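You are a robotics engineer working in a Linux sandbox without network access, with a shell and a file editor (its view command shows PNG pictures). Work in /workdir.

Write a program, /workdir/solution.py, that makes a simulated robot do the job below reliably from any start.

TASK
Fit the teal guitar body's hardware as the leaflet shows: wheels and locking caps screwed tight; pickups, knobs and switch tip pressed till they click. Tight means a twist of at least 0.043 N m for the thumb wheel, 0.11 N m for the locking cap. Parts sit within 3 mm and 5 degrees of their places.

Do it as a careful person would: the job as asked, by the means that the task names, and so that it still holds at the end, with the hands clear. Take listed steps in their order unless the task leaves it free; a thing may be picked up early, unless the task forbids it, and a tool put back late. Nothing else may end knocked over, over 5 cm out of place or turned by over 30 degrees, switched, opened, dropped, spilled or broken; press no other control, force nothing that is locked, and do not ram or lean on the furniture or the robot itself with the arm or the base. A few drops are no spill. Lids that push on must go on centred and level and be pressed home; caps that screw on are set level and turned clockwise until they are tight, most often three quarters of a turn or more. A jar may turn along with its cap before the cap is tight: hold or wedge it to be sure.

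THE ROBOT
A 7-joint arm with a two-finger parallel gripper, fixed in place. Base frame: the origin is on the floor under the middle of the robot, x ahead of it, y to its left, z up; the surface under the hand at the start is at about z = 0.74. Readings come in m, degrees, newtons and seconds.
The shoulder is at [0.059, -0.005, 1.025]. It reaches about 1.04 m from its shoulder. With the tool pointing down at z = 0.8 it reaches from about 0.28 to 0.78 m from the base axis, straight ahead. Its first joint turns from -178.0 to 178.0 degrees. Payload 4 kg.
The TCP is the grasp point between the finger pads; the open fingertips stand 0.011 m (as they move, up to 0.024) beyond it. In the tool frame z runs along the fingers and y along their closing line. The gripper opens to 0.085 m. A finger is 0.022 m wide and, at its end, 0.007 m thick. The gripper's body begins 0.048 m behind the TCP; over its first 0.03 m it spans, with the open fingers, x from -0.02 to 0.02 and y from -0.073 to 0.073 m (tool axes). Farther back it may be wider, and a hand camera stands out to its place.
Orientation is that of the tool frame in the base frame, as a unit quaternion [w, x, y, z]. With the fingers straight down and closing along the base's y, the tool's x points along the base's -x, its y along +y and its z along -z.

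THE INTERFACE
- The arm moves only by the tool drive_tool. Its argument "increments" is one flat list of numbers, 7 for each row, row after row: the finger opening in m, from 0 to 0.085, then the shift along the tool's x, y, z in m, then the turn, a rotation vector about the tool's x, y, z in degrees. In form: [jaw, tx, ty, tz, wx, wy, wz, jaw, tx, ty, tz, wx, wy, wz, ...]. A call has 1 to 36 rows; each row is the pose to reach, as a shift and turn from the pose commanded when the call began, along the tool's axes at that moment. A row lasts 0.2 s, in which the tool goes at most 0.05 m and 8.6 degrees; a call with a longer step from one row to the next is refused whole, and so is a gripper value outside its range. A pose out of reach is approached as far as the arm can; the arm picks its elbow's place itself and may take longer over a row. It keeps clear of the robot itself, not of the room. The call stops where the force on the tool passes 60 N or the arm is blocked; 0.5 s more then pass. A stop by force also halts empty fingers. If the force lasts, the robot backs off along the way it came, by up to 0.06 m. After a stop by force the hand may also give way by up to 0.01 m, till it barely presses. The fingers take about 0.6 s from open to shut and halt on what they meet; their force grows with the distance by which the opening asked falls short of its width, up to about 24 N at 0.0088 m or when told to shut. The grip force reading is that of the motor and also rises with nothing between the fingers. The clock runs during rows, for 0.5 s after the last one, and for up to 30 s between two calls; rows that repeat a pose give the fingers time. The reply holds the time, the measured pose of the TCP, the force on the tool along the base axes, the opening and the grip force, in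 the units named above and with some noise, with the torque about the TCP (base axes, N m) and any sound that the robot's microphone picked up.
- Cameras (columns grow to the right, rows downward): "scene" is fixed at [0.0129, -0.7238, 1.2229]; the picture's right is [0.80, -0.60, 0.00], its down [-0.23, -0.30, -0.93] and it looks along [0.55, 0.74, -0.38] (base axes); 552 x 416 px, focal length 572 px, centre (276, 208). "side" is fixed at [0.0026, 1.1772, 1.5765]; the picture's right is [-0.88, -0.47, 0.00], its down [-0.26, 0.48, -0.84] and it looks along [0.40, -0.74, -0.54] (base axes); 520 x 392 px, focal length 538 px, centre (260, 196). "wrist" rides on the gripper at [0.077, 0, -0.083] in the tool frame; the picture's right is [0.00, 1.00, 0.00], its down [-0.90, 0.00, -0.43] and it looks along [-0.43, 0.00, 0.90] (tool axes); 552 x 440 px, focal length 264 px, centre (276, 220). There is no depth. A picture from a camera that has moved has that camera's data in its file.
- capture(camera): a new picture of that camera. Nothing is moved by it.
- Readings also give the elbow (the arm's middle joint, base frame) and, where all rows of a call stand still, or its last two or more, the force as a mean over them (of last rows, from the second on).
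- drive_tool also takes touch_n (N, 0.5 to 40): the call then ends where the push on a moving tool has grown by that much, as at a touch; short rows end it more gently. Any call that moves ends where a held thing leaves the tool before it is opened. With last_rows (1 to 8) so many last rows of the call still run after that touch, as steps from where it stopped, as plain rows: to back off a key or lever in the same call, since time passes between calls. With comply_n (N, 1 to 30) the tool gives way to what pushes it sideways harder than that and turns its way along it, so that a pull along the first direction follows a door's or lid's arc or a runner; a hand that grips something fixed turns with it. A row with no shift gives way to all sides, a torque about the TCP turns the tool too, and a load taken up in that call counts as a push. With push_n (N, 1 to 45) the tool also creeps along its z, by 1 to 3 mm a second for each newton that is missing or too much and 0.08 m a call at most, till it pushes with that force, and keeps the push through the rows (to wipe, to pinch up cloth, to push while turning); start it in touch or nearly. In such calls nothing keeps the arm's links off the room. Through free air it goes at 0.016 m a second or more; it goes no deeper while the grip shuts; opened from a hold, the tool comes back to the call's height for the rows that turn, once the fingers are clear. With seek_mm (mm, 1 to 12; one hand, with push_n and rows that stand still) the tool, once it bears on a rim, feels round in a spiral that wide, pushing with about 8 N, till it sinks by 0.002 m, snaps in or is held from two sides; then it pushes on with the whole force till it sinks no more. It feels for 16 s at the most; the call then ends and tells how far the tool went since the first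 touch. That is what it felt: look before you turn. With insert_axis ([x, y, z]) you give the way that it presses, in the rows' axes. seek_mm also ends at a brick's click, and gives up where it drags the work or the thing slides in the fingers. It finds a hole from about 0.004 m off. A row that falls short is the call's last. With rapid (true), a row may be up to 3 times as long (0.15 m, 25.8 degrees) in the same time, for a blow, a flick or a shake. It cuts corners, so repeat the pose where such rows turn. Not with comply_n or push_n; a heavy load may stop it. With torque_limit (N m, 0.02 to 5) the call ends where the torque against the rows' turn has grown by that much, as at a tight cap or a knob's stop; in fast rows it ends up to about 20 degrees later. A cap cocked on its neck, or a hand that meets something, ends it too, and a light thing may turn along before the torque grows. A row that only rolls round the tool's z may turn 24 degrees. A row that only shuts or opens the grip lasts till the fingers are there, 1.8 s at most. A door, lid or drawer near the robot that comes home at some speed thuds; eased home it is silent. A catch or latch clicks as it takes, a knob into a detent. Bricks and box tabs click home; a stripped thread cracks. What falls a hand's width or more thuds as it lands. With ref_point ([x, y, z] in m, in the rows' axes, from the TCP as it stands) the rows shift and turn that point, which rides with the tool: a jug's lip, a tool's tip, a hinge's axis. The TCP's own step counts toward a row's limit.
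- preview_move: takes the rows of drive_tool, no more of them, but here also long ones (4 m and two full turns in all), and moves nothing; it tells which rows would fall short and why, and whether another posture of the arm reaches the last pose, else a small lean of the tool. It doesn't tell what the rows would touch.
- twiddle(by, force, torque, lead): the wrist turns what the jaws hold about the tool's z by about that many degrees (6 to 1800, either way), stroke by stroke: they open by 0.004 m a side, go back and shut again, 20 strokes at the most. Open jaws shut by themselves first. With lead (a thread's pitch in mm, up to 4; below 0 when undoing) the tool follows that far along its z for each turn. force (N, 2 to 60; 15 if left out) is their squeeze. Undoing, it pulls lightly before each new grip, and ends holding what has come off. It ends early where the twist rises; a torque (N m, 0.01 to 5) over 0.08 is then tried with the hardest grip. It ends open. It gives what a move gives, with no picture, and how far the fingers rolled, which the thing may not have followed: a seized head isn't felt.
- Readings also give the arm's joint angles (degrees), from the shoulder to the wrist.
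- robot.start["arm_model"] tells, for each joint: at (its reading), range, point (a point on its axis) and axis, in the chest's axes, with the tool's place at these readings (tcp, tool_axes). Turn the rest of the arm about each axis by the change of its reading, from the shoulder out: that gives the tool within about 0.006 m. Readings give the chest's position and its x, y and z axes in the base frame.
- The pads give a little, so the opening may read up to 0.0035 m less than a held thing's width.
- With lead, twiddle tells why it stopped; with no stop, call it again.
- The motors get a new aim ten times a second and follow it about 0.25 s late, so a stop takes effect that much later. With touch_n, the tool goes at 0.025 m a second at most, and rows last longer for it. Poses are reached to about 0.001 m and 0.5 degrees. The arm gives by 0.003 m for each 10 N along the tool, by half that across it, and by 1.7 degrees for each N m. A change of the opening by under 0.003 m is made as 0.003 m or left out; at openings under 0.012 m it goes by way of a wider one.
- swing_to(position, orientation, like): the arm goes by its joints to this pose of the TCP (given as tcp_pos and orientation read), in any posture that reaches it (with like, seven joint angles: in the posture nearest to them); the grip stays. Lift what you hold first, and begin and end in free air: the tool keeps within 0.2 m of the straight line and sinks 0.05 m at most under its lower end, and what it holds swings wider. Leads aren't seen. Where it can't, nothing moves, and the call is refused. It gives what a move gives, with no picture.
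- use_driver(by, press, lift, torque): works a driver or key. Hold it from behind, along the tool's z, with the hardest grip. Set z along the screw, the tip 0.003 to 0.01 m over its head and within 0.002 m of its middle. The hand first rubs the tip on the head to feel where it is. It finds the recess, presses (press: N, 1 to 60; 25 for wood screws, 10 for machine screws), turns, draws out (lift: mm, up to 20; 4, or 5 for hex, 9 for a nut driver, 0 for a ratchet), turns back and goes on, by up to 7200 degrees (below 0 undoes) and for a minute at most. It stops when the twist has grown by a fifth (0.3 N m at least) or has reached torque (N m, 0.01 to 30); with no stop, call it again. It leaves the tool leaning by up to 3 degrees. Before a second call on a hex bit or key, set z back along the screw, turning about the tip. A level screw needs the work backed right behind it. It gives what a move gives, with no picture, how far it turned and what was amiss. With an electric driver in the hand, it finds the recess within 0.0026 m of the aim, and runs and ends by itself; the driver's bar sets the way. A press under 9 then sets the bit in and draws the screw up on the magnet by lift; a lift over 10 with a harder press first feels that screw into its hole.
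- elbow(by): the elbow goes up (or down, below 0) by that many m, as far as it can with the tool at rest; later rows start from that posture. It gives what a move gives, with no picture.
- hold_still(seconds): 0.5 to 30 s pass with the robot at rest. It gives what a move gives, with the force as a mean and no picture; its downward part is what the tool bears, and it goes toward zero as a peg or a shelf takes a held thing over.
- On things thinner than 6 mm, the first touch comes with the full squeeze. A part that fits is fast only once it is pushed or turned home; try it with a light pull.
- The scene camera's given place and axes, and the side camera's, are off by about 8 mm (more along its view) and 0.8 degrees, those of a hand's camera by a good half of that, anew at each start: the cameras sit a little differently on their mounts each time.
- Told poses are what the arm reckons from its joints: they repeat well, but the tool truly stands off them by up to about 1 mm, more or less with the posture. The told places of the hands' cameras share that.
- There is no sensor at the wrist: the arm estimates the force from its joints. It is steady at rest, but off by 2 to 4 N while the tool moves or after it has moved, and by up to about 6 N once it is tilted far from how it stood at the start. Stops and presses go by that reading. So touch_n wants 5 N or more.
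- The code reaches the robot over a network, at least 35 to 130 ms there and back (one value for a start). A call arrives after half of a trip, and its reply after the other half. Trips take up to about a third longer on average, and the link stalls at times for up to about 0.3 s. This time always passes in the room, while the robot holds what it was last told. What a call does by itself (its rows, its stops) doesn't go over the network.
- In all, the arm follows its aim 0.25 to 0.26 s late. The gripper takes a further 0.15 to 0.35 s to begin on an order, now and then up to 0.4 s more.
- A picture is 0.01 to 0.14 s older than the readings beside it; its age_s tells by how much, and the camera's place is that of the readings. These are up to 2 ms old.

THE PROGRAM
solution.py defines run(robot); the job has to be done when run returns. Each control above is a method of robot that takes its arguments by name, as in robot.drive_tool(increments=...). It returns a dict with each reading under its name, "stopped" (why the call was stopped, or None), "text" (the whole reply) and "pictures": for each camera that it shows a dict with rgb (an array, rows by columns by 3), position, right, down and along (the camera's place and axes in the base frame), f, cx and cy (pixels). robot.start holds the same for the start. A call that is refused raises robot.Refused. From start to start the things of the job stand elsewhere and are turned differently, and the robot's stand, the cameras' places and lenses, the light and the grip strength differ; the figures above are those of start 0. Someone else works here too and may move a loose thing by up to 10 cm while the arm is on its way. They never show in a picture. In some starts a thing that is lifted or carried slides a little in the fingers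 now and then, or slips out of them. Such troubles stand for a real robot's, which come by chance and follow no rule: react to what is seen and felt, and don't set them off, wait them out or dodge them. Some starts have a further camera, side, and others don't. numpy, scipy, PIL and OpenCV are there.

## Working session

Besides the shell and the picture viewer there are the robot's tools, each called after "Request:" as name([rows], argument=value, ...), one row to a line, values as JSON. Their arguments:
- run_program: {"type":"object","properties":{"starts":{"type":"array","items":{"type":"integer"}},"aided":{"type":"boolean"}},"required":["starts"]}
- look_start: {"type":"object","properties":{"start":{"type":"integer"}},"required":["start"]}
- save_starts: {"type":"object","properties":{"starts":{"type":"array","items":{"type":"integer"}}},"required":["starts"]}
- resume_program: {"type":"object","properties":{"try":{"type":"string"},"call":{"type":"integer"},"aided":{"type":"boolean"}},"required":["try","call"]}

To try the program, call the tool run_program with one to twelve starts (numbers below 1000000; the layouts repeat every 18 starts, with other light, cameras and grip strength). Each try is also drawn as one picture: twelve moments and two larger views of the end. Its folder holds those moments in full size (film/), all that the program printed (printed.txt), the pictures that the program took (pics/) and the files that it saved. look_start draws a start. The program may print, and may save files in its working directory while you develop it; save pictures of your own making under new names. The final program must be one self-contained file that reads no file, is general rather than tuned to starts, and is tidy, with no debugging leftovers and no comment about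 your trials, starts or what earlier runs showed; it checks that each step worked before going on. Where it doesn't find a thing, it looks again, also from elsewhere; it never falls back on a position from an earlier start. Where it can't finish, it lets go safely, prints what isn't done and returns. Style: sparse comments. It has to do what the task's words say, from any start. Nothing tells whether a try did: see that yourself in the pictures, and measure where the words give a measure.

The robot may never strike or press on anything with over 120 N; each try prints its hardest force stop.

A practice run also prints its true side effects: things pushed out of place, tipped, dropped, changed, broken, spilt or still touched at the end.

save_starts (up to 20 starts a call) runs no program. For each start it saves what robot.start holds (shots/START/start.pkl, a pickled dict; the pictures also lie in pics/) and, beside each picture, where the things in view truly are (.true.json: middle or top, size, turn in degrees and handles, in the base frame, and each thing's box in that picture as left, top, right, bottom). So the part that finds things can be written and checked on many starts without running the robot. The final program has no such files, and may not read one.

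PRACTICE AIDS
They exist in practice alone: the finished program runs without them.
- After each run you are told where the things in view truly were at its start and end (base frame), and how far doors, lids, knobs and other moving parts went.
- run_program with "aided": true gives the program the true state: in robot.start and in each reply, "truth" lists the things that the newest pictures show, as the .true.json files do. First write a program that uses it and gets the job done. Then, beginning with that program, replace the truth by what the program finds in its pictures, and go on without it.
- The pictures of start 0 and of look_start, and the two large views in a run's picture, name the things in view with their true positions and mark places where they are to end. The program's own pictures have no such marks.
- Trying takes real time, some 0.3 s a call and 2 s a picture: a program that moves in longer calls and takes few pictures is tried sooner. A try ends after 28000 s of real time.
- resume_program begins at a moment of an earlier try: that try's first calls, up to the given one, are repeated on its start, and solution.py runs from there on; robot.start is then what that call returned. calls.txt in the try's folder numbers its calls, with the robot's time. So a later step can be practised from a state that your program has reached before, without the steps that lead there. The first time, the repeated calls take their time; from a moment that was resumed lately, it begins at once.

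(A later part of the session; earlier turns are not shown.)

```bash
cd /workdir; cat src/e_parts.py src/f_match.py
```

```text
# ---------------------------------------------------------------- the hardware's shapes

def box(x, y, length, width):
    return rectangle(x, y, length, width) / MM


def bobbin(x, length, radius):
    ring = circle(radius, 16) @ turn(UP, 11.25)[:2, :2].T
    return ring + np.column_stack([np.full(16, x), np.sign(ring[:, 1]) * (length / 2 - radius)])


SIGHTS = unit(np.random.default_rng(0).normal(size=(500, 3)))


def prism(outline, bottom, top, chamfer=0.0):
    """A solid's edge points (place, tangent, the two faces' normals, 1 if only seen in silhouette)."""
    a = lifted(outline)
    b = np.roll(a, -1, 0)
    normals, edges = np.cross(unit(b - a), UP), []

    def steps(length):
        count = max(1, round(length / (3.5 if length < 20 else 7)))
        return (np.arange(count) + 0.5) / count

    for k, n in enumerate(normals):
        for t in steps(norm(b[k] - a[k])):
            for shift, face in ((bottom * UP, -UP), (top * UP - chamfer * n, UP)):
                edges.append((a[k] + t * (b[k] - a[k]) + shift, np.cross(UP, n), face, n, 0 * UP))
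        for t in steps(top - bottom):
            smooth = n @ normals[k - 1] > 0.8
            edges.append((a[k] + (bottom + t * (top - bottom)) * UP, UP, normals[k - 1], n, smooth * UP))
    faces = np.vstack([normals, UP, -UP]), np.r_[(a * normals).sum(1), top, -bottom]
    return np.array(edges), faces, np.vstack([a + bottom * UP, a + top * UP])


def ring(centre, radius, facing):
    facing = np.array(facing, float)
    across = np.cross(facing, (0, 1, 0))
    spokes = circle(1, int(np.clip(3 * radius, 6, 16))) @ np.array([across, np.cross(facing, across)])
    return np.array([(centre + radius * n, np.cross(facing, n), facing, facing, 0 * UP) for n in spokes])


class Shape:
    """Prisms with rings marked on them, given in mm from the underside and kept in m from the middle."""

    def __init__(self, prisms, rings, width, grip, painted=1, sure=0.57, flats=None):
        edges, self.solids, corners = zip(*prisms)
        self.width, self.round, self.sure = width * MM, len(prisms) == 1, sure
        self.painted = sum(map(len, edges[:painted]))
        P, self.T, self.A, self.B, smooth = np.moveaxis(np.vstack([*edges, *rings]), 1, 0)
        self.smooth = smooth.any(1)
        self.covered = np.array([self.blocked(P, d) & (not self.round) for d in SIGHTS])
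        corners = MM * np.vstack(corners)
        self.height = corners[:, 2].max()
        self.P = MM * P - self.height / 2 * UP
        self.hull = corners[ConvexHull(corners).vertices] - self.height / 2 * UP
        self.reach = norm(self.hull, axis=1).max()
        self.grip = MM * np.linspace(*grip, 12) - self.height / 2
        # Where jaws can close from the underside to the top: the thickness there, and places along the part.
        self.flats = (MM * flats[0], MM * np.array(flats[1])) if flats else (self.height, np.zeros(1))

    def blocked(self, P, direction):
        hit = np.zeros(len(P), bool)
        for normals, offsets in self.solids:
            rate = normals @ direction
            t = (offsets - 0.3 - P @ normals.T) / rate
            hit |= np.maximum(t[:, rate < 0].max(1), 0) < t[:, rate > 0].min(1)
        return hit

    def visible(self, p, R, eye):
        """The edge points that show from a place, and how well each can be expected to show."""
        eye = (eye - p) @ R
        a, b = ((eye - self.P) * self.A).sum(1), ((eye - self.P) * self.B).sum(1)
        shown = np.where(self.smooth, a * b < 0, np.maximum(a, b) > 0.12 * norm(eye))
        shown &= ~self.covered[(SIGHTS @ eye).argmax()]
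        lit = np.maximum((a > 0) * (self.A @ R[2]), (b > 0) * (self.B @ R[2]))
        return np.flatnonzero(shown), np.where(lit[shown] > 0.4, 1.0, 0.4)

    def attitudes(self, like=None):
        """Ways to lie on a level surface or, given a rough attitude, also to lean on something."""
        if self.round:
            return [turn(UP, yaw) @ turn([0, 1, 0], tilt) for tilt in range(0, 181, 18)
                    for yaw in np.linspace(0, 360, 1 + int(22 * np.sin(np.radians(tilt))), endpoint=False)]
        rolls = (0, 90, 180, 270)
        yaws, poses = range(0, 180, 6), [(roll, 0) for roll in rolls]
        if like is not None:
            yaws = heading(like[:, 1]) - 90 + np.arange(-16, 17, 4)
            poses += [(roll + lean, 0) for roll in rolls for lean in (-20, 20, 45)]
            poses += [(roll, pitch) for roll in rolls for pitch in (-10, 10)]
            poses += [(roll, pitch) for roll in (0, 180) for pitch in (-30, -20, 20, 30)]
            poses += [(roll, pitch) for roll in (-15, 15) for pitch in (-10, 10)]
        return [turn(UP, yaw) @ turn([1, 0, 0], pitch) @ turn([0, 1, 0], roll)
                for roll, pitch in poses for yaw in yaws]


def turned_part(radius, height, chamfer, rings, **more):
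    rings = [ring(z * UP, r, UP if z else -UP) for z, r in rings]
    return Shape([prism(circle(radius), 0, height, chamfer)], rings, 2 * radius, **more)


def bar(beam, saddles, rings, width, span, height, bore, **more):
    """A beam that merges into an eye at each end."""
    end = beam[2][:, 1].max()
    eyes = [prism(circle(width / 2, 16) + (0, y), 0, height) for y in (-span / 2, span / 2)]
    eyes = [(edges[np.abs(edges[:, 0, 1]) > end + 0.5], *rest) for edges, *rest in eyes]
    beam = (beam[0][np.abs(beam[0][:, 0, 1]) < end - 0.5], *beam[1:])
    bores = [ring((0, y, z), bore, UP if z else -UP) for y in (-span / 2, span / 2) for z in (0, height)]
    return Shape([beam, *saddles, *eyes], rings + bores, width, **more)


STRINGS = 10.4 * (np.arange(6) - 2.5)
WHEEL = turned_part(10.3, 8, 0.1, [(0, 2.5), (8, 2.5)], grip=(1.5, 8))
CAP = turned_part(8.8, 14, 0.8, [(0, 3.3)], grip=(3, 13))
KNOB = turned_part(12.3, 14, 0.75, [(0, 3.3), (14.4, 7)], grip=(3, 13))
TIP = turned_part(5.9, 17, 0.8, [(0, 2.3)], grip=(3, 16))
BRIDGE = bar(prism(box(0, 0, 13.4, 64.5), 0, 8.6), [prism(box(0, y, 5.2, 7.7), 8.6, 12.7) for y in STRINGS],
             [], 13.7, 74, 8.9, 2.6, grip=(2, 8.6), flats=(8.9, (43, -43)))
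TAILPIECE = bar(prism(box(0, 0, 16, 69), 0.8, 11.2), [],
                [ring((9 * x, y, 6), 1.3, (x, 0, 0)) for x in (-1, 1) for y in STRINGS],
                17.6, 82, 11.9, 3.2, grip=(2.5, 10), flats=(12, (0, 20, -20, 40, -40)))
PICKUP = Shape([prism(box(0, 0, 44, 88), 19, 21.5), prism(bobbin(-9, 68, 8.8), 21.5, 30.2),
                prism(bobbin(9, 68, 8.8), 21.5, 30.2), prism(box(0, 0, 37, 69), 0, 19)],
               [ring((x, y, 30.3), 2.2, UP) for x in (-9, 9) for y in STRINGS], 35.7, (23.5, 30),
               painted=3, sure=0.52)

# Ranges of warmth (log of red over blue) and of lightness against the surroundings.
BRASS, CHROME = ((0.5, 9), (0.3, 9)), ((-0.3, 0.5), (0.35, 9))
BLACK, CREAM = ((-0.4, 0.5), (0, 0.72)), ((0, 0.65), (0.78, 9))
KINDS = {"thumb wheel": (WHEEL, BRASS, 2), "saddle bridge": (BRIDGE, CHROME, 1),
         "stop tailpiece": (TAILPIECE, CHROME, 1), "locking cap": (CAP, CHROME, 2),
         "black pickup": (PICKUP, BLACK, 1), "cream pickup": (PICKUP, CREAM, 1),
         "volume knob": (KNOB, BRASS, 2), "tone knob": (KNOB, BLACK, 2), "switch tip": (TIP, CREAM, 1)}


class Part:
    def __init__(self, kind, p, R, score=1.0):
        self.kind, self.shape, self.score = kind, KINDS[kind][0], score
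        self.p, self.R, self.seat, self.tried = p, R, None, []

    def place(self, p, R):
        self.p, self.R = p, R

    @property
    def tilt(self):
        return angle_between(self.R[:, 2], UP)

    @property
    def upright(self):
        return self.R[2, 2] > 0 and np.ptp(self.shape.hull[:, :2] @ self.R[2, :2]) < 0.0025

    def level(self):
        self.R = turn(UP, heading(self.R[:, 1]) - 90)

    def corners(self):
        return self.shape.hull @ self.R.T + self.p

    def distance(self, point):
        """How far a point lies outside the part's outline, seen from above."""
        outline = cv2.convexHull((self.corners()[:, :2] / MM).astype(np.float32))
        return -MM * cv2.pointPolygonTest(outline, (point[0] / MM, point[1] / MM), True)

    def overlaps(self, other):
        return min(self.distance(other.p), other.distance(self.p)) <= 0.002

    def stamp(self, heights):
        corners = self.corners()
        shape = fill(np.zeros_like(heights), corners[ConvexHull(corners[:, :2]).vertices], corners[:, 2].max())
        np.maximum(heights, shape, out=heights)
# ---------------------------------------------------------------- finding a shape in pictures

def contrast(difference, profile):
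    return norm(difference / (profile.mean(1, keepdims=True) + 25), axis=-1)


def outline_in(view, shape, p, R, reach):
    """The shape's edge points in a view: which, their weights, and where the picture has edges there."""
    k, weight = shape.visible(p, R, view.eye)
    P = shape.P[k] @ R.T + p
    q, n = view.normals(P, shape.T[k] @ R.T)
    use = view.shows(P)
    k, weight, q, n = k[use], weight[use], q[use], n[use]
    if not len(k):
        return k, weight, q, n, weight, weight
    return (k, weight, q, n, *view.edges(q, n, reach, contrast))


def refine(views, shape, p, R, reaches=(4, 3, 2, 1.5), stiffness=(200,) * 3 + (3,) * 3):
    """Draws a pose onto the pictures' edges; the stiffness, along the part's axes, holds it back."""
    p0, R0 = p, R
    for reach in reaches:
        seen = [outline_in(view, shape, p, R, reach) for view in views]

        def residuals(x):
            S, out = spin(R0 @ x[3:]) @ R, []
            for view, (k, weight, q, n, offset, strength) in zip(views, seen):
                off = ((view.project(shape.P[k] @ S.T + p + R0 @ x[:3]) - q) * n).sum(1) - offset
                out.append(off * np.sqrt(weight * np.clip(strength / 0.25 - 0.1, 0, 1)))
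            return np.concatenate(out)

        prior = np.r_[(p0 - p) @ R0, rotvec(R0 @ R.T) @ R0]
        x, _ = solve(residuals, prior, np.array(stiffness, float), 5, reach / 3)
        p, R = p + R0 @ x[:3], spin(R0 @ x[3:]) @ R
    return p, R


def evidence(views, shape, p, R):
    """How much of the shape's edges the pictures show (0 to 1), and of how many."""
    found = total = 0.0
    for view in views:
        _, weight, _, _, offset, strength = outline_in(view, shape, p, R, 1.5)
        found += weight @ (np.clip(strength / 0.12 - 0.25, 0, 1) * np.exp(-(offset / 1.1) ** 2))
        total += weight.sum()
    return found / max(total, 12 * len(views) + 8), total


def still_there(views, part):
    p, R = refine(views, part.shape, part.p, part.R, (3, 2, 1.5), (500, 500, 2000, 100, 100, 100))
    return norm(p - part.p) < 0.002 and evidence(views, part.shape, p, R)[0] > part.shape.sure - 0.1


class Patch:
    """Edge maps of the pictures, laid on a level plane around a place."""
    STEP, HALF, BINS = 1.3 * MM, 100, 8

    def __init__(self, views, target, ground):
        self.views, self.ground = views, ground
        self.middle = np.r_[target[:2], ground + 0.015]
        s = self.STEP * np.arange(-self.HALF, self.HALF + 0.1, 0.5)
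        plane = self.middle + np.stack([*np.meshgrid(s, s, indexing="ij"), np.zeros((len(s),) * 2)], -1)
        self.maps = []
        for view in views:
            q = view.project(plane)
            gx, gy = np.gradient(cv2.GaussianBlur(np.log(view.sample(q) + 25), (0, 0), 0.8), axis=(0, 1))
            xx, yy, xy = (gx * gx).sum(-1), (gy * gy).sum(-1), (gx * gy).sum(-1)
            size, angle = np.sqrt(xx + yy), np.arctan2(2 * xy, xx - yy) / 2
            size = size / (size + 0.06) * np.minimum(size / (1.6 * cv2.blur(size, (9, 9)) + 0.01), 1)
            maps = np.array([cv2.GaussianBlur(cv2.dilate(size * np.cos(angle - a) ** 8, np.ones((3, 3))), (0, 0), 1.3)
                             for a in np.arange(self.BINS) * np.pi / self.BINS], np.float32)
            self.maps.append(np.where(view.clear(q), maps - 0.5 * maps.mean(0), 0.08)[:, ::2, ::2].copy())

    def scan(self, shape, poses, radius, count):
        """The best few of some poses, each shifted to where it fits best."""
        r, pad = int(radius / self.STEP), 7
        windows = [sliding_window_view(m, (2 * (r + pad) + 1,) * 2, (1, 2)) for m in self.maps]
        lifts, found = MM * np.arange(-9, 10, 3), []
        for p, R in poses:
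            score, total = np.zeros((len(lifts), 2 * r + 1, 2 * r + 1), np.float32), 0
            for view, window in zip(self.views, windows):
                k, weight = (a[::1 + len(shape.P) // 300] for a in shape.visible(p, R, view.eye))
                ray, T = shape.P[k] @ R.T + p - view.eye, shape.T[k] @ R.T
                flat = view.eye + ray * (self.middle[2] - view.eye[2]) / ray[:, 2:] - self.middle
                i, j = np.round(flat[:, :2] / self.STEP).astype(int).T + self.HALF - r - pad
                T = T - ray * T[:, 2:] / ray[:, 2:]
                b = np.round(np.arctan2(T[:, 0], -T[:, 1]) / np.pi * self.BINS).astype(int) % self.BINS
                edge = window.shape[1] - 1
                votes = np.tensordot(weight.astype(np.float32), window[b, i.clip(0, edge), j.clip(0, edge)], 1)
                total += weight.sum()
                slope = (p - view.eye)[:2] / (view.eye - p)[2] / self.STEP
                for n, (i, j) in enumerate(pad + np.round(lifts[:, None] * slope).astype(int).clip(-pad, pad)):
                    score[n] += votes[i:i + 2 * r + 1, j:j + 2 * r + 1]
            n, i, j = np.unravel_index(score.argmax(), score.shape)
            found.append((score.max() / total ** 0.75, p + ((i - r) * self.STEP, (j - r) * self.STEP, lifts[n]), R))
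        best = []
        for _, p, R in sorted(found, key=lambda f: -f[0]):
            if len(best) < count and all(norm(p - q) > 0.008 or R[:, 2] @ S[:, 2] < 0.93 for q, S in best):
                best.append((p, R))
        return best

    def search(self, shape):
        """Likely poses of a shape that covers the place."""
        resting = [(np.r_[self.middle[:2], self.ground - (shape.hull @ R[2]).min()], R) for R in shape.attitudes()]
        poses = self.scan(shape, resting, 0.9 * shape.reach + 0.008, 5)
        if not shape.round:
            rough = poses[:1] + [(p, R) for p, R in poses if norm(p - poses[0][0]) > 0.015][:1]
            poses = [pose for p, R in rough
                     for pose in self.scan(shape, [(p, S) for S in shape.attitudes(R)], 0.012, 4)]
        poses = [refine(self.views, shape, p, R) for p, R in poses]
        return poses + [refine(self.views, shape, p, R * (-1, 1, -1), (2, 1.5)) for p, R in poses[:2]]


def has_colour(views, shape, p, R, colour):
    tones = []
    for view in views:
        k, eye = shape.visible(p, R, view.eye)[0], unit((view.eye - p) @ R)
        k = k[(k < shape.painted) & ~shape.smooth[k]]
        P = np.vstack([(shape.P[k] - 0.002 * other[k])[(face[k] @ eye > 0.3) & (face[k] @ R[2] > 0.4)]
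                       for face, other in ((shape.A, shape.B), (shape.B, shape.A))])
        q = view.project(P @ R.T + p)
        if view.clear(q).any():
            rgb = view.sample(q[view.clear(q)]) + 3
            around = np.median(view.sample(view.project(p + lifted(circle(shape.reach + 0.015)))).max(1))
            tones.append(np.median([np.log(rgb[:, 0] / rgb[:, 2]), rgb.max(1) / around], axis=1))
    return bool(tones) and all(low < v < high for v, (low, high) in zip(np.median(tones, axis=0), colour))


def underside(views, shape, p, R):
    """How much the lower end looks like the underside; about 1 if it cannot be told.

    Caps and the switch tip have their bore there, the others the wider mouth of a through hole.
    """
    bores, radius = ((0.041, -0.041), 0.0032) if shape is TAILPIECE else ((0,), 0.0025)
    blind, seen = shape in (CAP, TIP), [(0.25, 1.0)]
    radii = np.linspace(0.02, 0.26, 13) * shape.width if blind else np.linspace(0.6, 1.8, 13) * radius
    spots = lifted(np.vstack([circle(r) for r in radii]))
    for view, y in product(views, bores):
        middle = p + R @ (0, y, -shape.height / 2)
        facing = -unit(view.eye - middle) @ R[:, 2]
        if facing > (0.25 if blind else 0.4) and view.shows(middle[None] - 0.002 * R[:, 2])[0]:
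            tone = np.log(view.sample(view.project(middle + spots @ R.T)).sum(1) + 30)
            if blind:
                slope = (spots + UP) @ np.linalg.lstsq(spots + UP, tone, rcond=None)[0]
                seen.append((facing, np.std(tone - slope) / 0.1))
            else:
                tone = tone.reshape(13, -1)
                dark = np.median(np.median(tone[-3:], axis=0) - tone, axis=1)
                if dark[:3].mean() > 0.2:
                    seen.append((facing, dark[4:8].mean() / dark[:3].mean() / 0.33))
    facing, look = np.array(seen).T
    return np.average(look, weights=facing ** 5)


def recognise(views, target, ground, heights, known):
    """The parts that lie at a place, apart from those that are known and have not moved."""
    patch, options = Patch(views, target, float(read_map(ground, target))), []
    floor, roof = cv2.erode(ground, disc(0.0045)), cv2.dilate(heights, disc(0.0045))
    for view in views:
        view.scene = floor
    for shape in (WHEEL, CAP, KNOB, TIP, BRIDGE, TAILPIECE, PICKUP):
        for p, R in patch.search(shape):
            share, total = evidence(views, shape, p, R)
            corners = shape.hull @ R.T + p
            if corners[:, 2].min() < read_map(floor, corners).min() - 0.004:
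                continue
            share *= min(total / (22 * len(views)), 1)
            share -= 0.06 * ((corners[:, 2] - read_map(floor, corners)).min() < -0.004)
            share -= 0.12 * ((corners[:, 2] - read_map(roof, corners)).min() > 0.004)
            if share > shape.sure - 0.08:
                options += [((share - 0.3) * total, Part(kind, p, R, share))
                            for kind, (form, colour, _) in KINDS.items()
                            if form is shape and has_colour(views, shape, p, R, colour)]
    found = []
    for _, part in sorted(options, key=lambda option: -option[0]):
        rivals = [other for other in found + known if other.overlaps(part)]
        if not any(other in found or other.seat or still_there(views, other) for other in rivals):
            found.append(part)
    for part in found:
        if part.shape in (CAP, TIP, WHEEL, TAILPIECE):
            flipped = part.R * (-1, 1, -1)
            if underside(views, part.shape, part.p, flipped) > underside(views, part.shape, part.p, part.R):
                part.place(*refine(views, part.shape, part.p, flipped, (2, 1.5)))
    return found
```

```bash
cd /workdir; cat src/g_grasp.py src/h_work.py
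```

```text
# ---------------------------------------------------------------- grasps

def stance(shape, S):
    """How to hold the tool to set down a part that sits in it as S, and how far from upright that leaves it."""
    axis = S[:, 2]
    if shape.round and abs(axis[1]) > 0.5:
        return tool_axes(0), 110
    if shape.round or axis[2] < -0.5:
        pitch = heading([-axis[2], axis[0]])
        spare = 0.45 * heading([shape.height, shape.width]) if shape.round else 3
        for rest in (0, 90, 180):
            wanted = pitch - rest * np.sign(pitch)
            tilt = np.clip(wanted, -36, 50)
            if abs(wanted - tilt) <= spare or rest == 180:
                return tool_axes(0, tilt), rest + 2 * abs(wanted - tilt)
    tilt = wrap(heading(S[::2, 1]), 180)
    if abs(tilt) > 12:
        return tool_axes(0, tilt), 100
    # A bar on its side is rolled on its edge until it leans towards its underside.
    R = max((turn([1, 0, 0], roll) @ tool_axes(0, tilt) for roll in (-47, 47)), key=lambda R: (R @ axis)[2])
    return R, 20 if abs(axis[1]) > 0.5 else 90


def sides(part):
    """Closing lines in the part's frame, each with the part's width and the lines that the pads may bear on."""
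    shape, (X, Y, _) = part.shape, np.eye(3)
    line, span = shape.grip[:, None] * UP, np.linspace(-0.4, 0.4, 12)[:, None] * shape.width
    if shape.round:
        level = heading(part.R[2]) + 90
        ways = [(bearing(level + a), shape.width, [line]) for a in range(0, 180, 15)]
        ways.append((UP, shape.height, [span * bearing(level + 90)]))
    else:
        thickness, places = shape.flats
        ways = [(X, shape.width, [line + y * Y for y in (0, 0.02, -0.02)]),
                (UP, thickness, [span * X + y * Y + (thickness - shape.height) / 2 * UP for y in places])]
    if shape is PICKUP and part.tilt < 45:
        ways.append((Y, 0.068, [line]))
    return [(sign * across, width, lines) for across, width, lines in ways for sign in (1, -1)]


def attitudes(part):
    """Tool attitudes for gripping: as the part would sit in the jaws, as approached, and the misfit's cost."""
    for across, width, lines in sides(part):
        closing = part.R @ across
        incline = np.degrees(np.arcsin(np.clip(closing[2], -1, 1)))
        if abs(incline) > 50:
            continue
        down = unit(closing[2] * closing - UP)
        square = np.column_stack([np.cross(closing, down), closing, down])
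        eased = np.clip(incline, -25, 25)
        misfits = [(0, 0)] + [(eased, 0)] * int(abs(eased) > 4)
        if not part.shape.round and width < 0.05:
            misfits += [(eased, skew) for skew in (-50, -25, 25, 50)]
        for tilt in (0, 10, 20, 28, 36, 43, 50, -10, -20, -28, -36):
            aligned = square @ turn([0, 1, 0], tilt)
            for roll, skew in misfits:
                R = turn(UP, skew) @ turn(square[:, 0], roll) @ aligned
                if angle_between(R[:, 2], -UP) < 52:
                    opening = (width + 0.022 * np.sin(np.radians(abs(skew)))) / np.cos(np.radians(skew))
                    opening += part.shape.height * np.sin(np.radians(abs(roll)))
                    yield aligned, R, width, opening, lines, abs(tilt) / 40 + abs(roll) / 20 + abs(skew) / 8


class Grasp:
    """A tool pose and opening; offset and axes tell how the part then sits in the tool frame."""

    def __init__(self, p, R, jaw, width, offset, axes, straight):
        self.p, self.R, self.jaw, self.width = p, R, jaw, width
        self.offset, self.axes, self.straight = offset, axes, straight


def plan_grasp(part, heights, tried=()):
    """The best grasp: from straight above if the part stands upright, else one that can stand it up."""
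    shape, options = part.shape, []
    spots = MM * np.array([(x, 0, -back) for x in (0, 4, -4, 8, -8, 12, -12)
                           for back in (-3, -2, -1, 1, 3, 5, 7, 9, 11, 13)])
    for aligned, R, width, opening, lines, cost in attitudes(part):
        joints = posture(part.p - 0.02 * R[:, 2], R)
        if joints is None:
            continue
        S, tip = aligned.T @ part.R, tip_length(width)
        cost += abs(joints[6]) / 200 + 3 * sum(np.trace(R.T @ T) > 2.8 for T in tried)
        if part.upright and S[2, 2] < -0.999 and R[2, 2] < -0.999 and opening == width == shape.width:
            for higher in (0, 1, 2):
                offset = (tip + shape.grip[0] + higher * MM) * UP
                options.append((cost + 1.5 * higher, part.p - R @ offset, R, opening, width, offset, S, True))
        T, left = stance(shape, S)
        cost += 4 + left / 12 + 6 * (left > 60 and left > part.tilt - 30)
        corners = np.array([(-0.011, 0, tip), (0.011, 0, tip)])
        for line in lines:
            contact = spots[:, None] + (line - line.mean(0)) @ S.T
            inset = np.minimum(0.011 - np.abs(contact[..., 0]), -contact[..., 2])
            held = np.clip(inset / 0.002, 0, 1).mean(1) * norm(line[-1] - line[0])
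            offsets = spots + tip * UP - S @ line.mean(0)
            below = shape.grip[0] - ((corners - offsets[:, None]) @ S[:, 2]).min(1)
            below *= left < 60 and S[2, 2] < -0.3
            flaws = np.maximum(0.007 - held, 0) / 0.002 + np.maximum(below - 0.002, 0) / 0.003
            flaws += np.abs(spots[:, 0]) / 0.012 + abs(line[0, 1]) / 0.02 * (not shape.round)
            if abs(T[2, 1]) > 0.3:
                # The edge that it is rolled on has to reach the table before the lower finger does.
                finger = (corners @ T[2]).min() - (width / 2 + 0.008) * abs(T[2, 1])
                flaws += np.maximum(offsets @ T[2] + (shape.hull @ (T @ S)[2]).min() - finger, 0) / 0.0003
            good = (held > 0.002) & (below < (0.008 if part.tilt > 60 else 0.001))
            p = part.p + part.R @ line.mean(0) - (spots + tip * UP) @ R.T
            options += [(cost + flaws[k], p[k], R, opening, width, offsets[k], S, False) for k in np.flatnonzero(good)]
    rooms = [(0, 0.014, 0.0045), (0.7, 0.012, 0.003), (2, 0.008, 0.0015), (4, 0.006, 0)]
    maps, hands = [cv2.dilate(heights, disc(room[2])) for room in rooms], {}
    for _, k, n in sorted((option[0] + room[0], k, n) for k, option in enumerate(options)
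                          for n, room in enumerate(rooms)):
        _, p, R, opening, width, offset, S, straight = options[k]
        jaw = round(min(opening + rooms[n][1], 0.085), 3)
        if (jaw, width) not in hands:
            hands[jaw, width] = [np.concatenate(pair) for pair in zip(hand_points(jaw), hand_points(width))]
        if clearance(maps[n], p, R, hands[jaw, width]) > 0.0003 and posture(p, R) and posture(p + 0.04 * UP, R):
            return Grasp(p, R, jaw, width, offset, S, straight)
    return None


def can_stand_up(spot, top, heights):
    """Whether the hand can come in aslant, from its top, for a round part that lies at a spot."""
    hand, p = hand_points(0.035), spot + 0.03 * UP + 0.015 * top
    return all(any(posture(p, R) and clearance(heights, p, R, hand) > 0
                   for R in (tool_axes(heading(-top) + swerve, 43), tool_axes(heading(top) + swerve, -36)))
               for swerve in (0, -20, 20))


def plan_rest(shape, grasp, heights, busy, near):
    """A tool pose that sets the held part down on a free, level place from which it is easily taken again."""
    ledge = cv2.morphologyEx(heights, cv2.MORPH_GRADIENT, np.ones((3, 3))) > MM
    room = cv2.distanceTransform((~(busy | ledge)).astype(np.uint8), cv2.DIST_L2, 3) * CELL
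    spots = np.dstack([GRID, heights])[::6, ::6].reshape(-1, 3)
    radius = norm((spots - SHOULDER)[:, :2], axis=1)
    spots = spots[(radius > 0.36) & (radius < 0.66) & (read_map(room, spots) > 0.012)]
    cost = 4 * norm((spots - near)[:, :2], axis=1) + 60 * np.maximum(spots[:, 2] - TABLE - BOARD, 0)
    T, options = stance(shape, grasp.axes)[0], []
    S = T @ grasp.axes
    corners, lying = shape.hull @ S.T, shape.round and abs(S[2, 2]) < 0.7
    for yaw in range(-180, 180, 20):
        outline = np.vstack([corners, corners / 2])[:, :2] @ turn(UP, yaw)[:2, :2].T
        gap = read_map(room, spots[:, None, :2] + outline).min(1)
        swerve = np.abs(wrap(yaw - np.degrees(np.arctan2(spots[:, 1], spots[:, 0])))) / 200
        options += [(c, yaw, k) for k, c in enumerate(cost + swerve - np.minimum(gap, 0.035) / 0.012)
                    if gap[k] > 0.006]
    wide, hand, upright = cv2.dilate(heights, disc(0.006)), hand_points(grasp.width + 0.014), hand_points(0.05)
    for _, yaw, k in sorted(options):
        R = turn(UP, yaw) @ T
        p = spots[k] - corners[:, 2].min() * UP - R @ grasp.offset
        if (posture(p, R) and posture(p + 0.06 * UP, R)
                and clearance(wide, p, R, hand) > min(clearance(0 * wide[:2, :2], p - spots[k], R, hand), 0) - MM
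                and clearance(wide, spots[k] + 0.05 * UP, tool_axes(azimuth(p)), upright) > 0
                and (not lying or can_stand_up(spots[k], bearing(yaw + heading(S[:, 2])), wide))):
            return p, R
    return None
# ---------------------------------------------------------------- looking and travelling

class Bench:
    """What is known of the work place, and how to get about in it."""

    def __init__(self, robot):
        self.robot, self.arm = robot, Arm(robot)
        self.mount = np.zeros(6)
        self.body = self.table = self.held = self.grasp = None
        self.parts, self.empty, self.surveys, self.measured = [], [], 0, False

    def heights(self, without=None):
        heights = self.table.heights(self.body)
        for part in self.parts:
            if part is not without and part is not self.held:
                part.stamp(heights)
        return heights

    def travel(self, p, R):
        """Goes to a pose, keeping just above whatever lies on the way."""
        arm, (points, margins) = self.arm, hand_points(self.arm.jaw if self.held is None else self.arm.width)
        heights, gap = np.maximum(self.heights(), TABLE + 0.055), 0.012
        if self.held:
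            load = self.held.shape.P @ self.grasp.axes.T + self.grasp.offset
            points, margins = np.vstack([points, load]), np.r_[margins, np.zeros(len(load))]
            heights, gap = np.maximum(self.heights(), TABLE + BODY_HEIGHT), 0.008
        heights, start = cv2.dilate(heights, disc(0.012)), (arm.aim_p, arm.aim_R)
        ends = np.array([start[0], p]) - SHOULDER
        stops = np.linspace(*[(heading(e), norm(e[:2]), e[2]) for e in ends],
                            2 + int(abs(heading(ends[0]) - heading(ends[1])) / 35))
        routes = []
        for limit in (None, 0.6, 0.45):
            via = [(SHOULDER + bearing(b) * np.clip(r, 0.36, limit or 0.7) + z * UP, tool_axes(b)) for b, r, z in stops]
            poses = [start] + arm.path([*(via if limit else via[1:-1]), (p, R)], 0.02)
            need = np.array([q[2] + max(gap - clearance(heights, q, S, (points, margins)), 0) for q, S in poses])
            apart = np.abs(np.arange(len(poses))[:, None] - np.arange(len(poses)))
            z = (need - 0.015 * np.maximum(apart - 1, 0)).max(1)
            poses = [(np.r_[q[:2], height], S) for (q, S), height in zip(poses, z)]
            misses = sum(posture(q, S) is None for q, S in poses[1:])
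            routes.append((misses + z.max() / 0.05 + len(poses) / 10, len(routes), poses))
        poses = min(routes)[2]
        step = 0.02 if self.held else 0.04
        self.go(arm.path([poses[0], *poses[1::1 if self.held else 2], poses[-1], (p, R)], step))

    def go(self, poses):
        self.arm.drive(poses)
        if self.arm.stopped:
            raise Trouble(self.arm.stopped.split(";")[0])

    def shot(self):
        self.arm.move()
        return View(self.arm.picture(), self.mount)

    def rise(self):
        """Lifts the empty hand, and brings the arm back to its usual posture."""
        arm = self.arm
        arm.move(np.r_[arm.aim_p[:2], max(arm.aim_p[2], 1.0)], jaw=0.085)
        side = np.clip(azimuth(arm.p), -50, 50)
        try:
            arm.swing(SHOULDER + 0.38 * bearing(side), tool_axes(side))
        except self.robot.Refused:
            arm.move(SHOULDER + 0.38 * bearing(side), tool_axes(side))

    def map_table(self):
        """Looks over the whole table, each time from other places."""
        arm, views = self.arm, []
        self.rise()
        shift, self.surveys = (0, 7, -7, 3, -3)[self.surveys % 5], self.surveys + 1
        sweep = np.linspace(55, -55, 6) * np.sign(azimuth(arm.p) or 1)
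        for k, (radius, tilt) in enumerate(((0.38, 10), (0.53, 20), (0.66, 33))):
            for side in sweep * (-1) ** k + shift:
                arm.move(*camera_pose(SHOULDER + radius * bearing(side) + 0.085 * UP, side, tilt))
                views.append(self.shot())
        arm.move(SHOULDER + 0.45 * bearing(side), tool_axes(side))
        body = find_body(views)
        if body is None or body.fit(views, (12, 8, 5, 3, 2), self.mount.copy()) < 0.4:
            raise Trouble("the guitar body was not found")
        self.table = Table(views, body)
        if not self.measured or norm(body.p - self.body.p) > 0.004 or np.trace(body.R.T @ self.body.R) < 2.999:
            self.body, self.measured = body, False
            self.calibrate()

    def calibrate(self):
        """Measures the body and the camera's mount together, from all round."""
        for part in self.parts:
            if part.seat:
                part.place(*part.seat.pose(self.body))
        middle, views = self.body.p - (0.02, 0, 0), []
        heights, hand = self.heights(), hand_points(0.085)
        for yaw, tilt, z in ((-115, 0, 0.18), (-90, 30, 0.12), (-40, 0, 0.18), (0, 0, 0.08),
                             (40, 0, 0.18), (90, 30, 0.12), (115, 0, 0.18)):
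            p, R = middle + z * UP, tool_axes(azimuth(middle) + yaw, tilt)
            if posture(p, R) and clearance(heights, p, R, hand) > 0.015:
                self.travel(p, R)
                views.append(self.shot())
        mount = self.mount.copy()
        if len(views) < 3 or not self.measure_body(views, (12, 8, 5, 3, 2, 2), mount):
            raise Trouble("the guitar body could not be measured")
        self.mount, self.measured = mount, True

    def measure_body(self, views, reaches, mount=None):
        scene = np.zeros(GRID.shape[:2], np.float32)
        for part in self.parts:
            part.stamp(scene)
        for view in views:
            view.scene = cv2.dilate(scene, disc(0.003))
        body = Body(self.body.p, self.body.R)
        if body.fit(views, reaches, mount) < 0.4:
            return False
        self.body = body
        return True

    def close_ups(self, target, size=0.03, twist=0):
        poses = viewpoints(target, self.heights(), size, twist)
        poses.sort(key=lambda pose: wrap(heading(pose[1][:, 0]) - azimuth(target)))
        if wrap(heading(self.arm.R[:, 0]) - azimuth(self.arm.p)) > 0:
            poses.reverse()
        views = []
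        for p, R in poses:
            self.arm.jaw = 0.085
            self.travel(p, R)
            views.append(self.shot())
        return views

    def look_at(self, target, lenience=0.0):
        """Adds the parts that lie at a place to those known; in doubt it looks from more sides."""
        views, found = [], []
        for twist in (0, 45):
            views += self.close_ups(target, twist=twist)
            again, ground = len(views) < 3, self.table.heights(self.body)
            for part in recognise(views, target, ground, self.heights(), self.parts) if len(views) > 1 else []:
                margin = part.score - part.shape.sure
                if not twist and (len(views) < 3 or margin < 0.08 or not part.upright):
                    target, again = target if again else part.p, True
                elif margin > -lenience * self.lacks(part.kind):
                    if part.upright:
                        part.level()
                    self.parts = [other for other in self.parts if not other.overlaps(part)] + [part]
                    found.append(part)
            if not again:
                break
        return found

    def lacks(self, kind):
        return sum(part.kind == kind for part in self.parts) < KINDS[kind][2]

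    def loose(self, kind):
        return [part for part in self.parts if part.kind == kind and not part.seat]

    def search(self, done=lambda: True, near=None):
        """Maps the table and looks closely at what stands out, until a condition holds."""
        for patience, thorough in ((6, False), (8, False), (14, False), (50, True)):
            before = self.table
            if thorough:
                self.empty = []
            try:
                self.map_table()
                for blob in self.table.blobs(before, near):
                    if done() or not patience:
                        break
                    if (all(part.distance(blob) > 0.008 for part in self.parts if part.seat or not thorough)
                            and all(norm(blob - place) > 0.012 for place in self.empty)):
                        self.empty.append(blob)
                        if self.look_at(blob, 0.05 * thorough):
                            self.empty.pop()
                        else:
                            patience -= 1
            except Trouble:
                continue
            if done():
                return
        if not self.measured:
            raise Unfinished("the guitar body was not found")
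```

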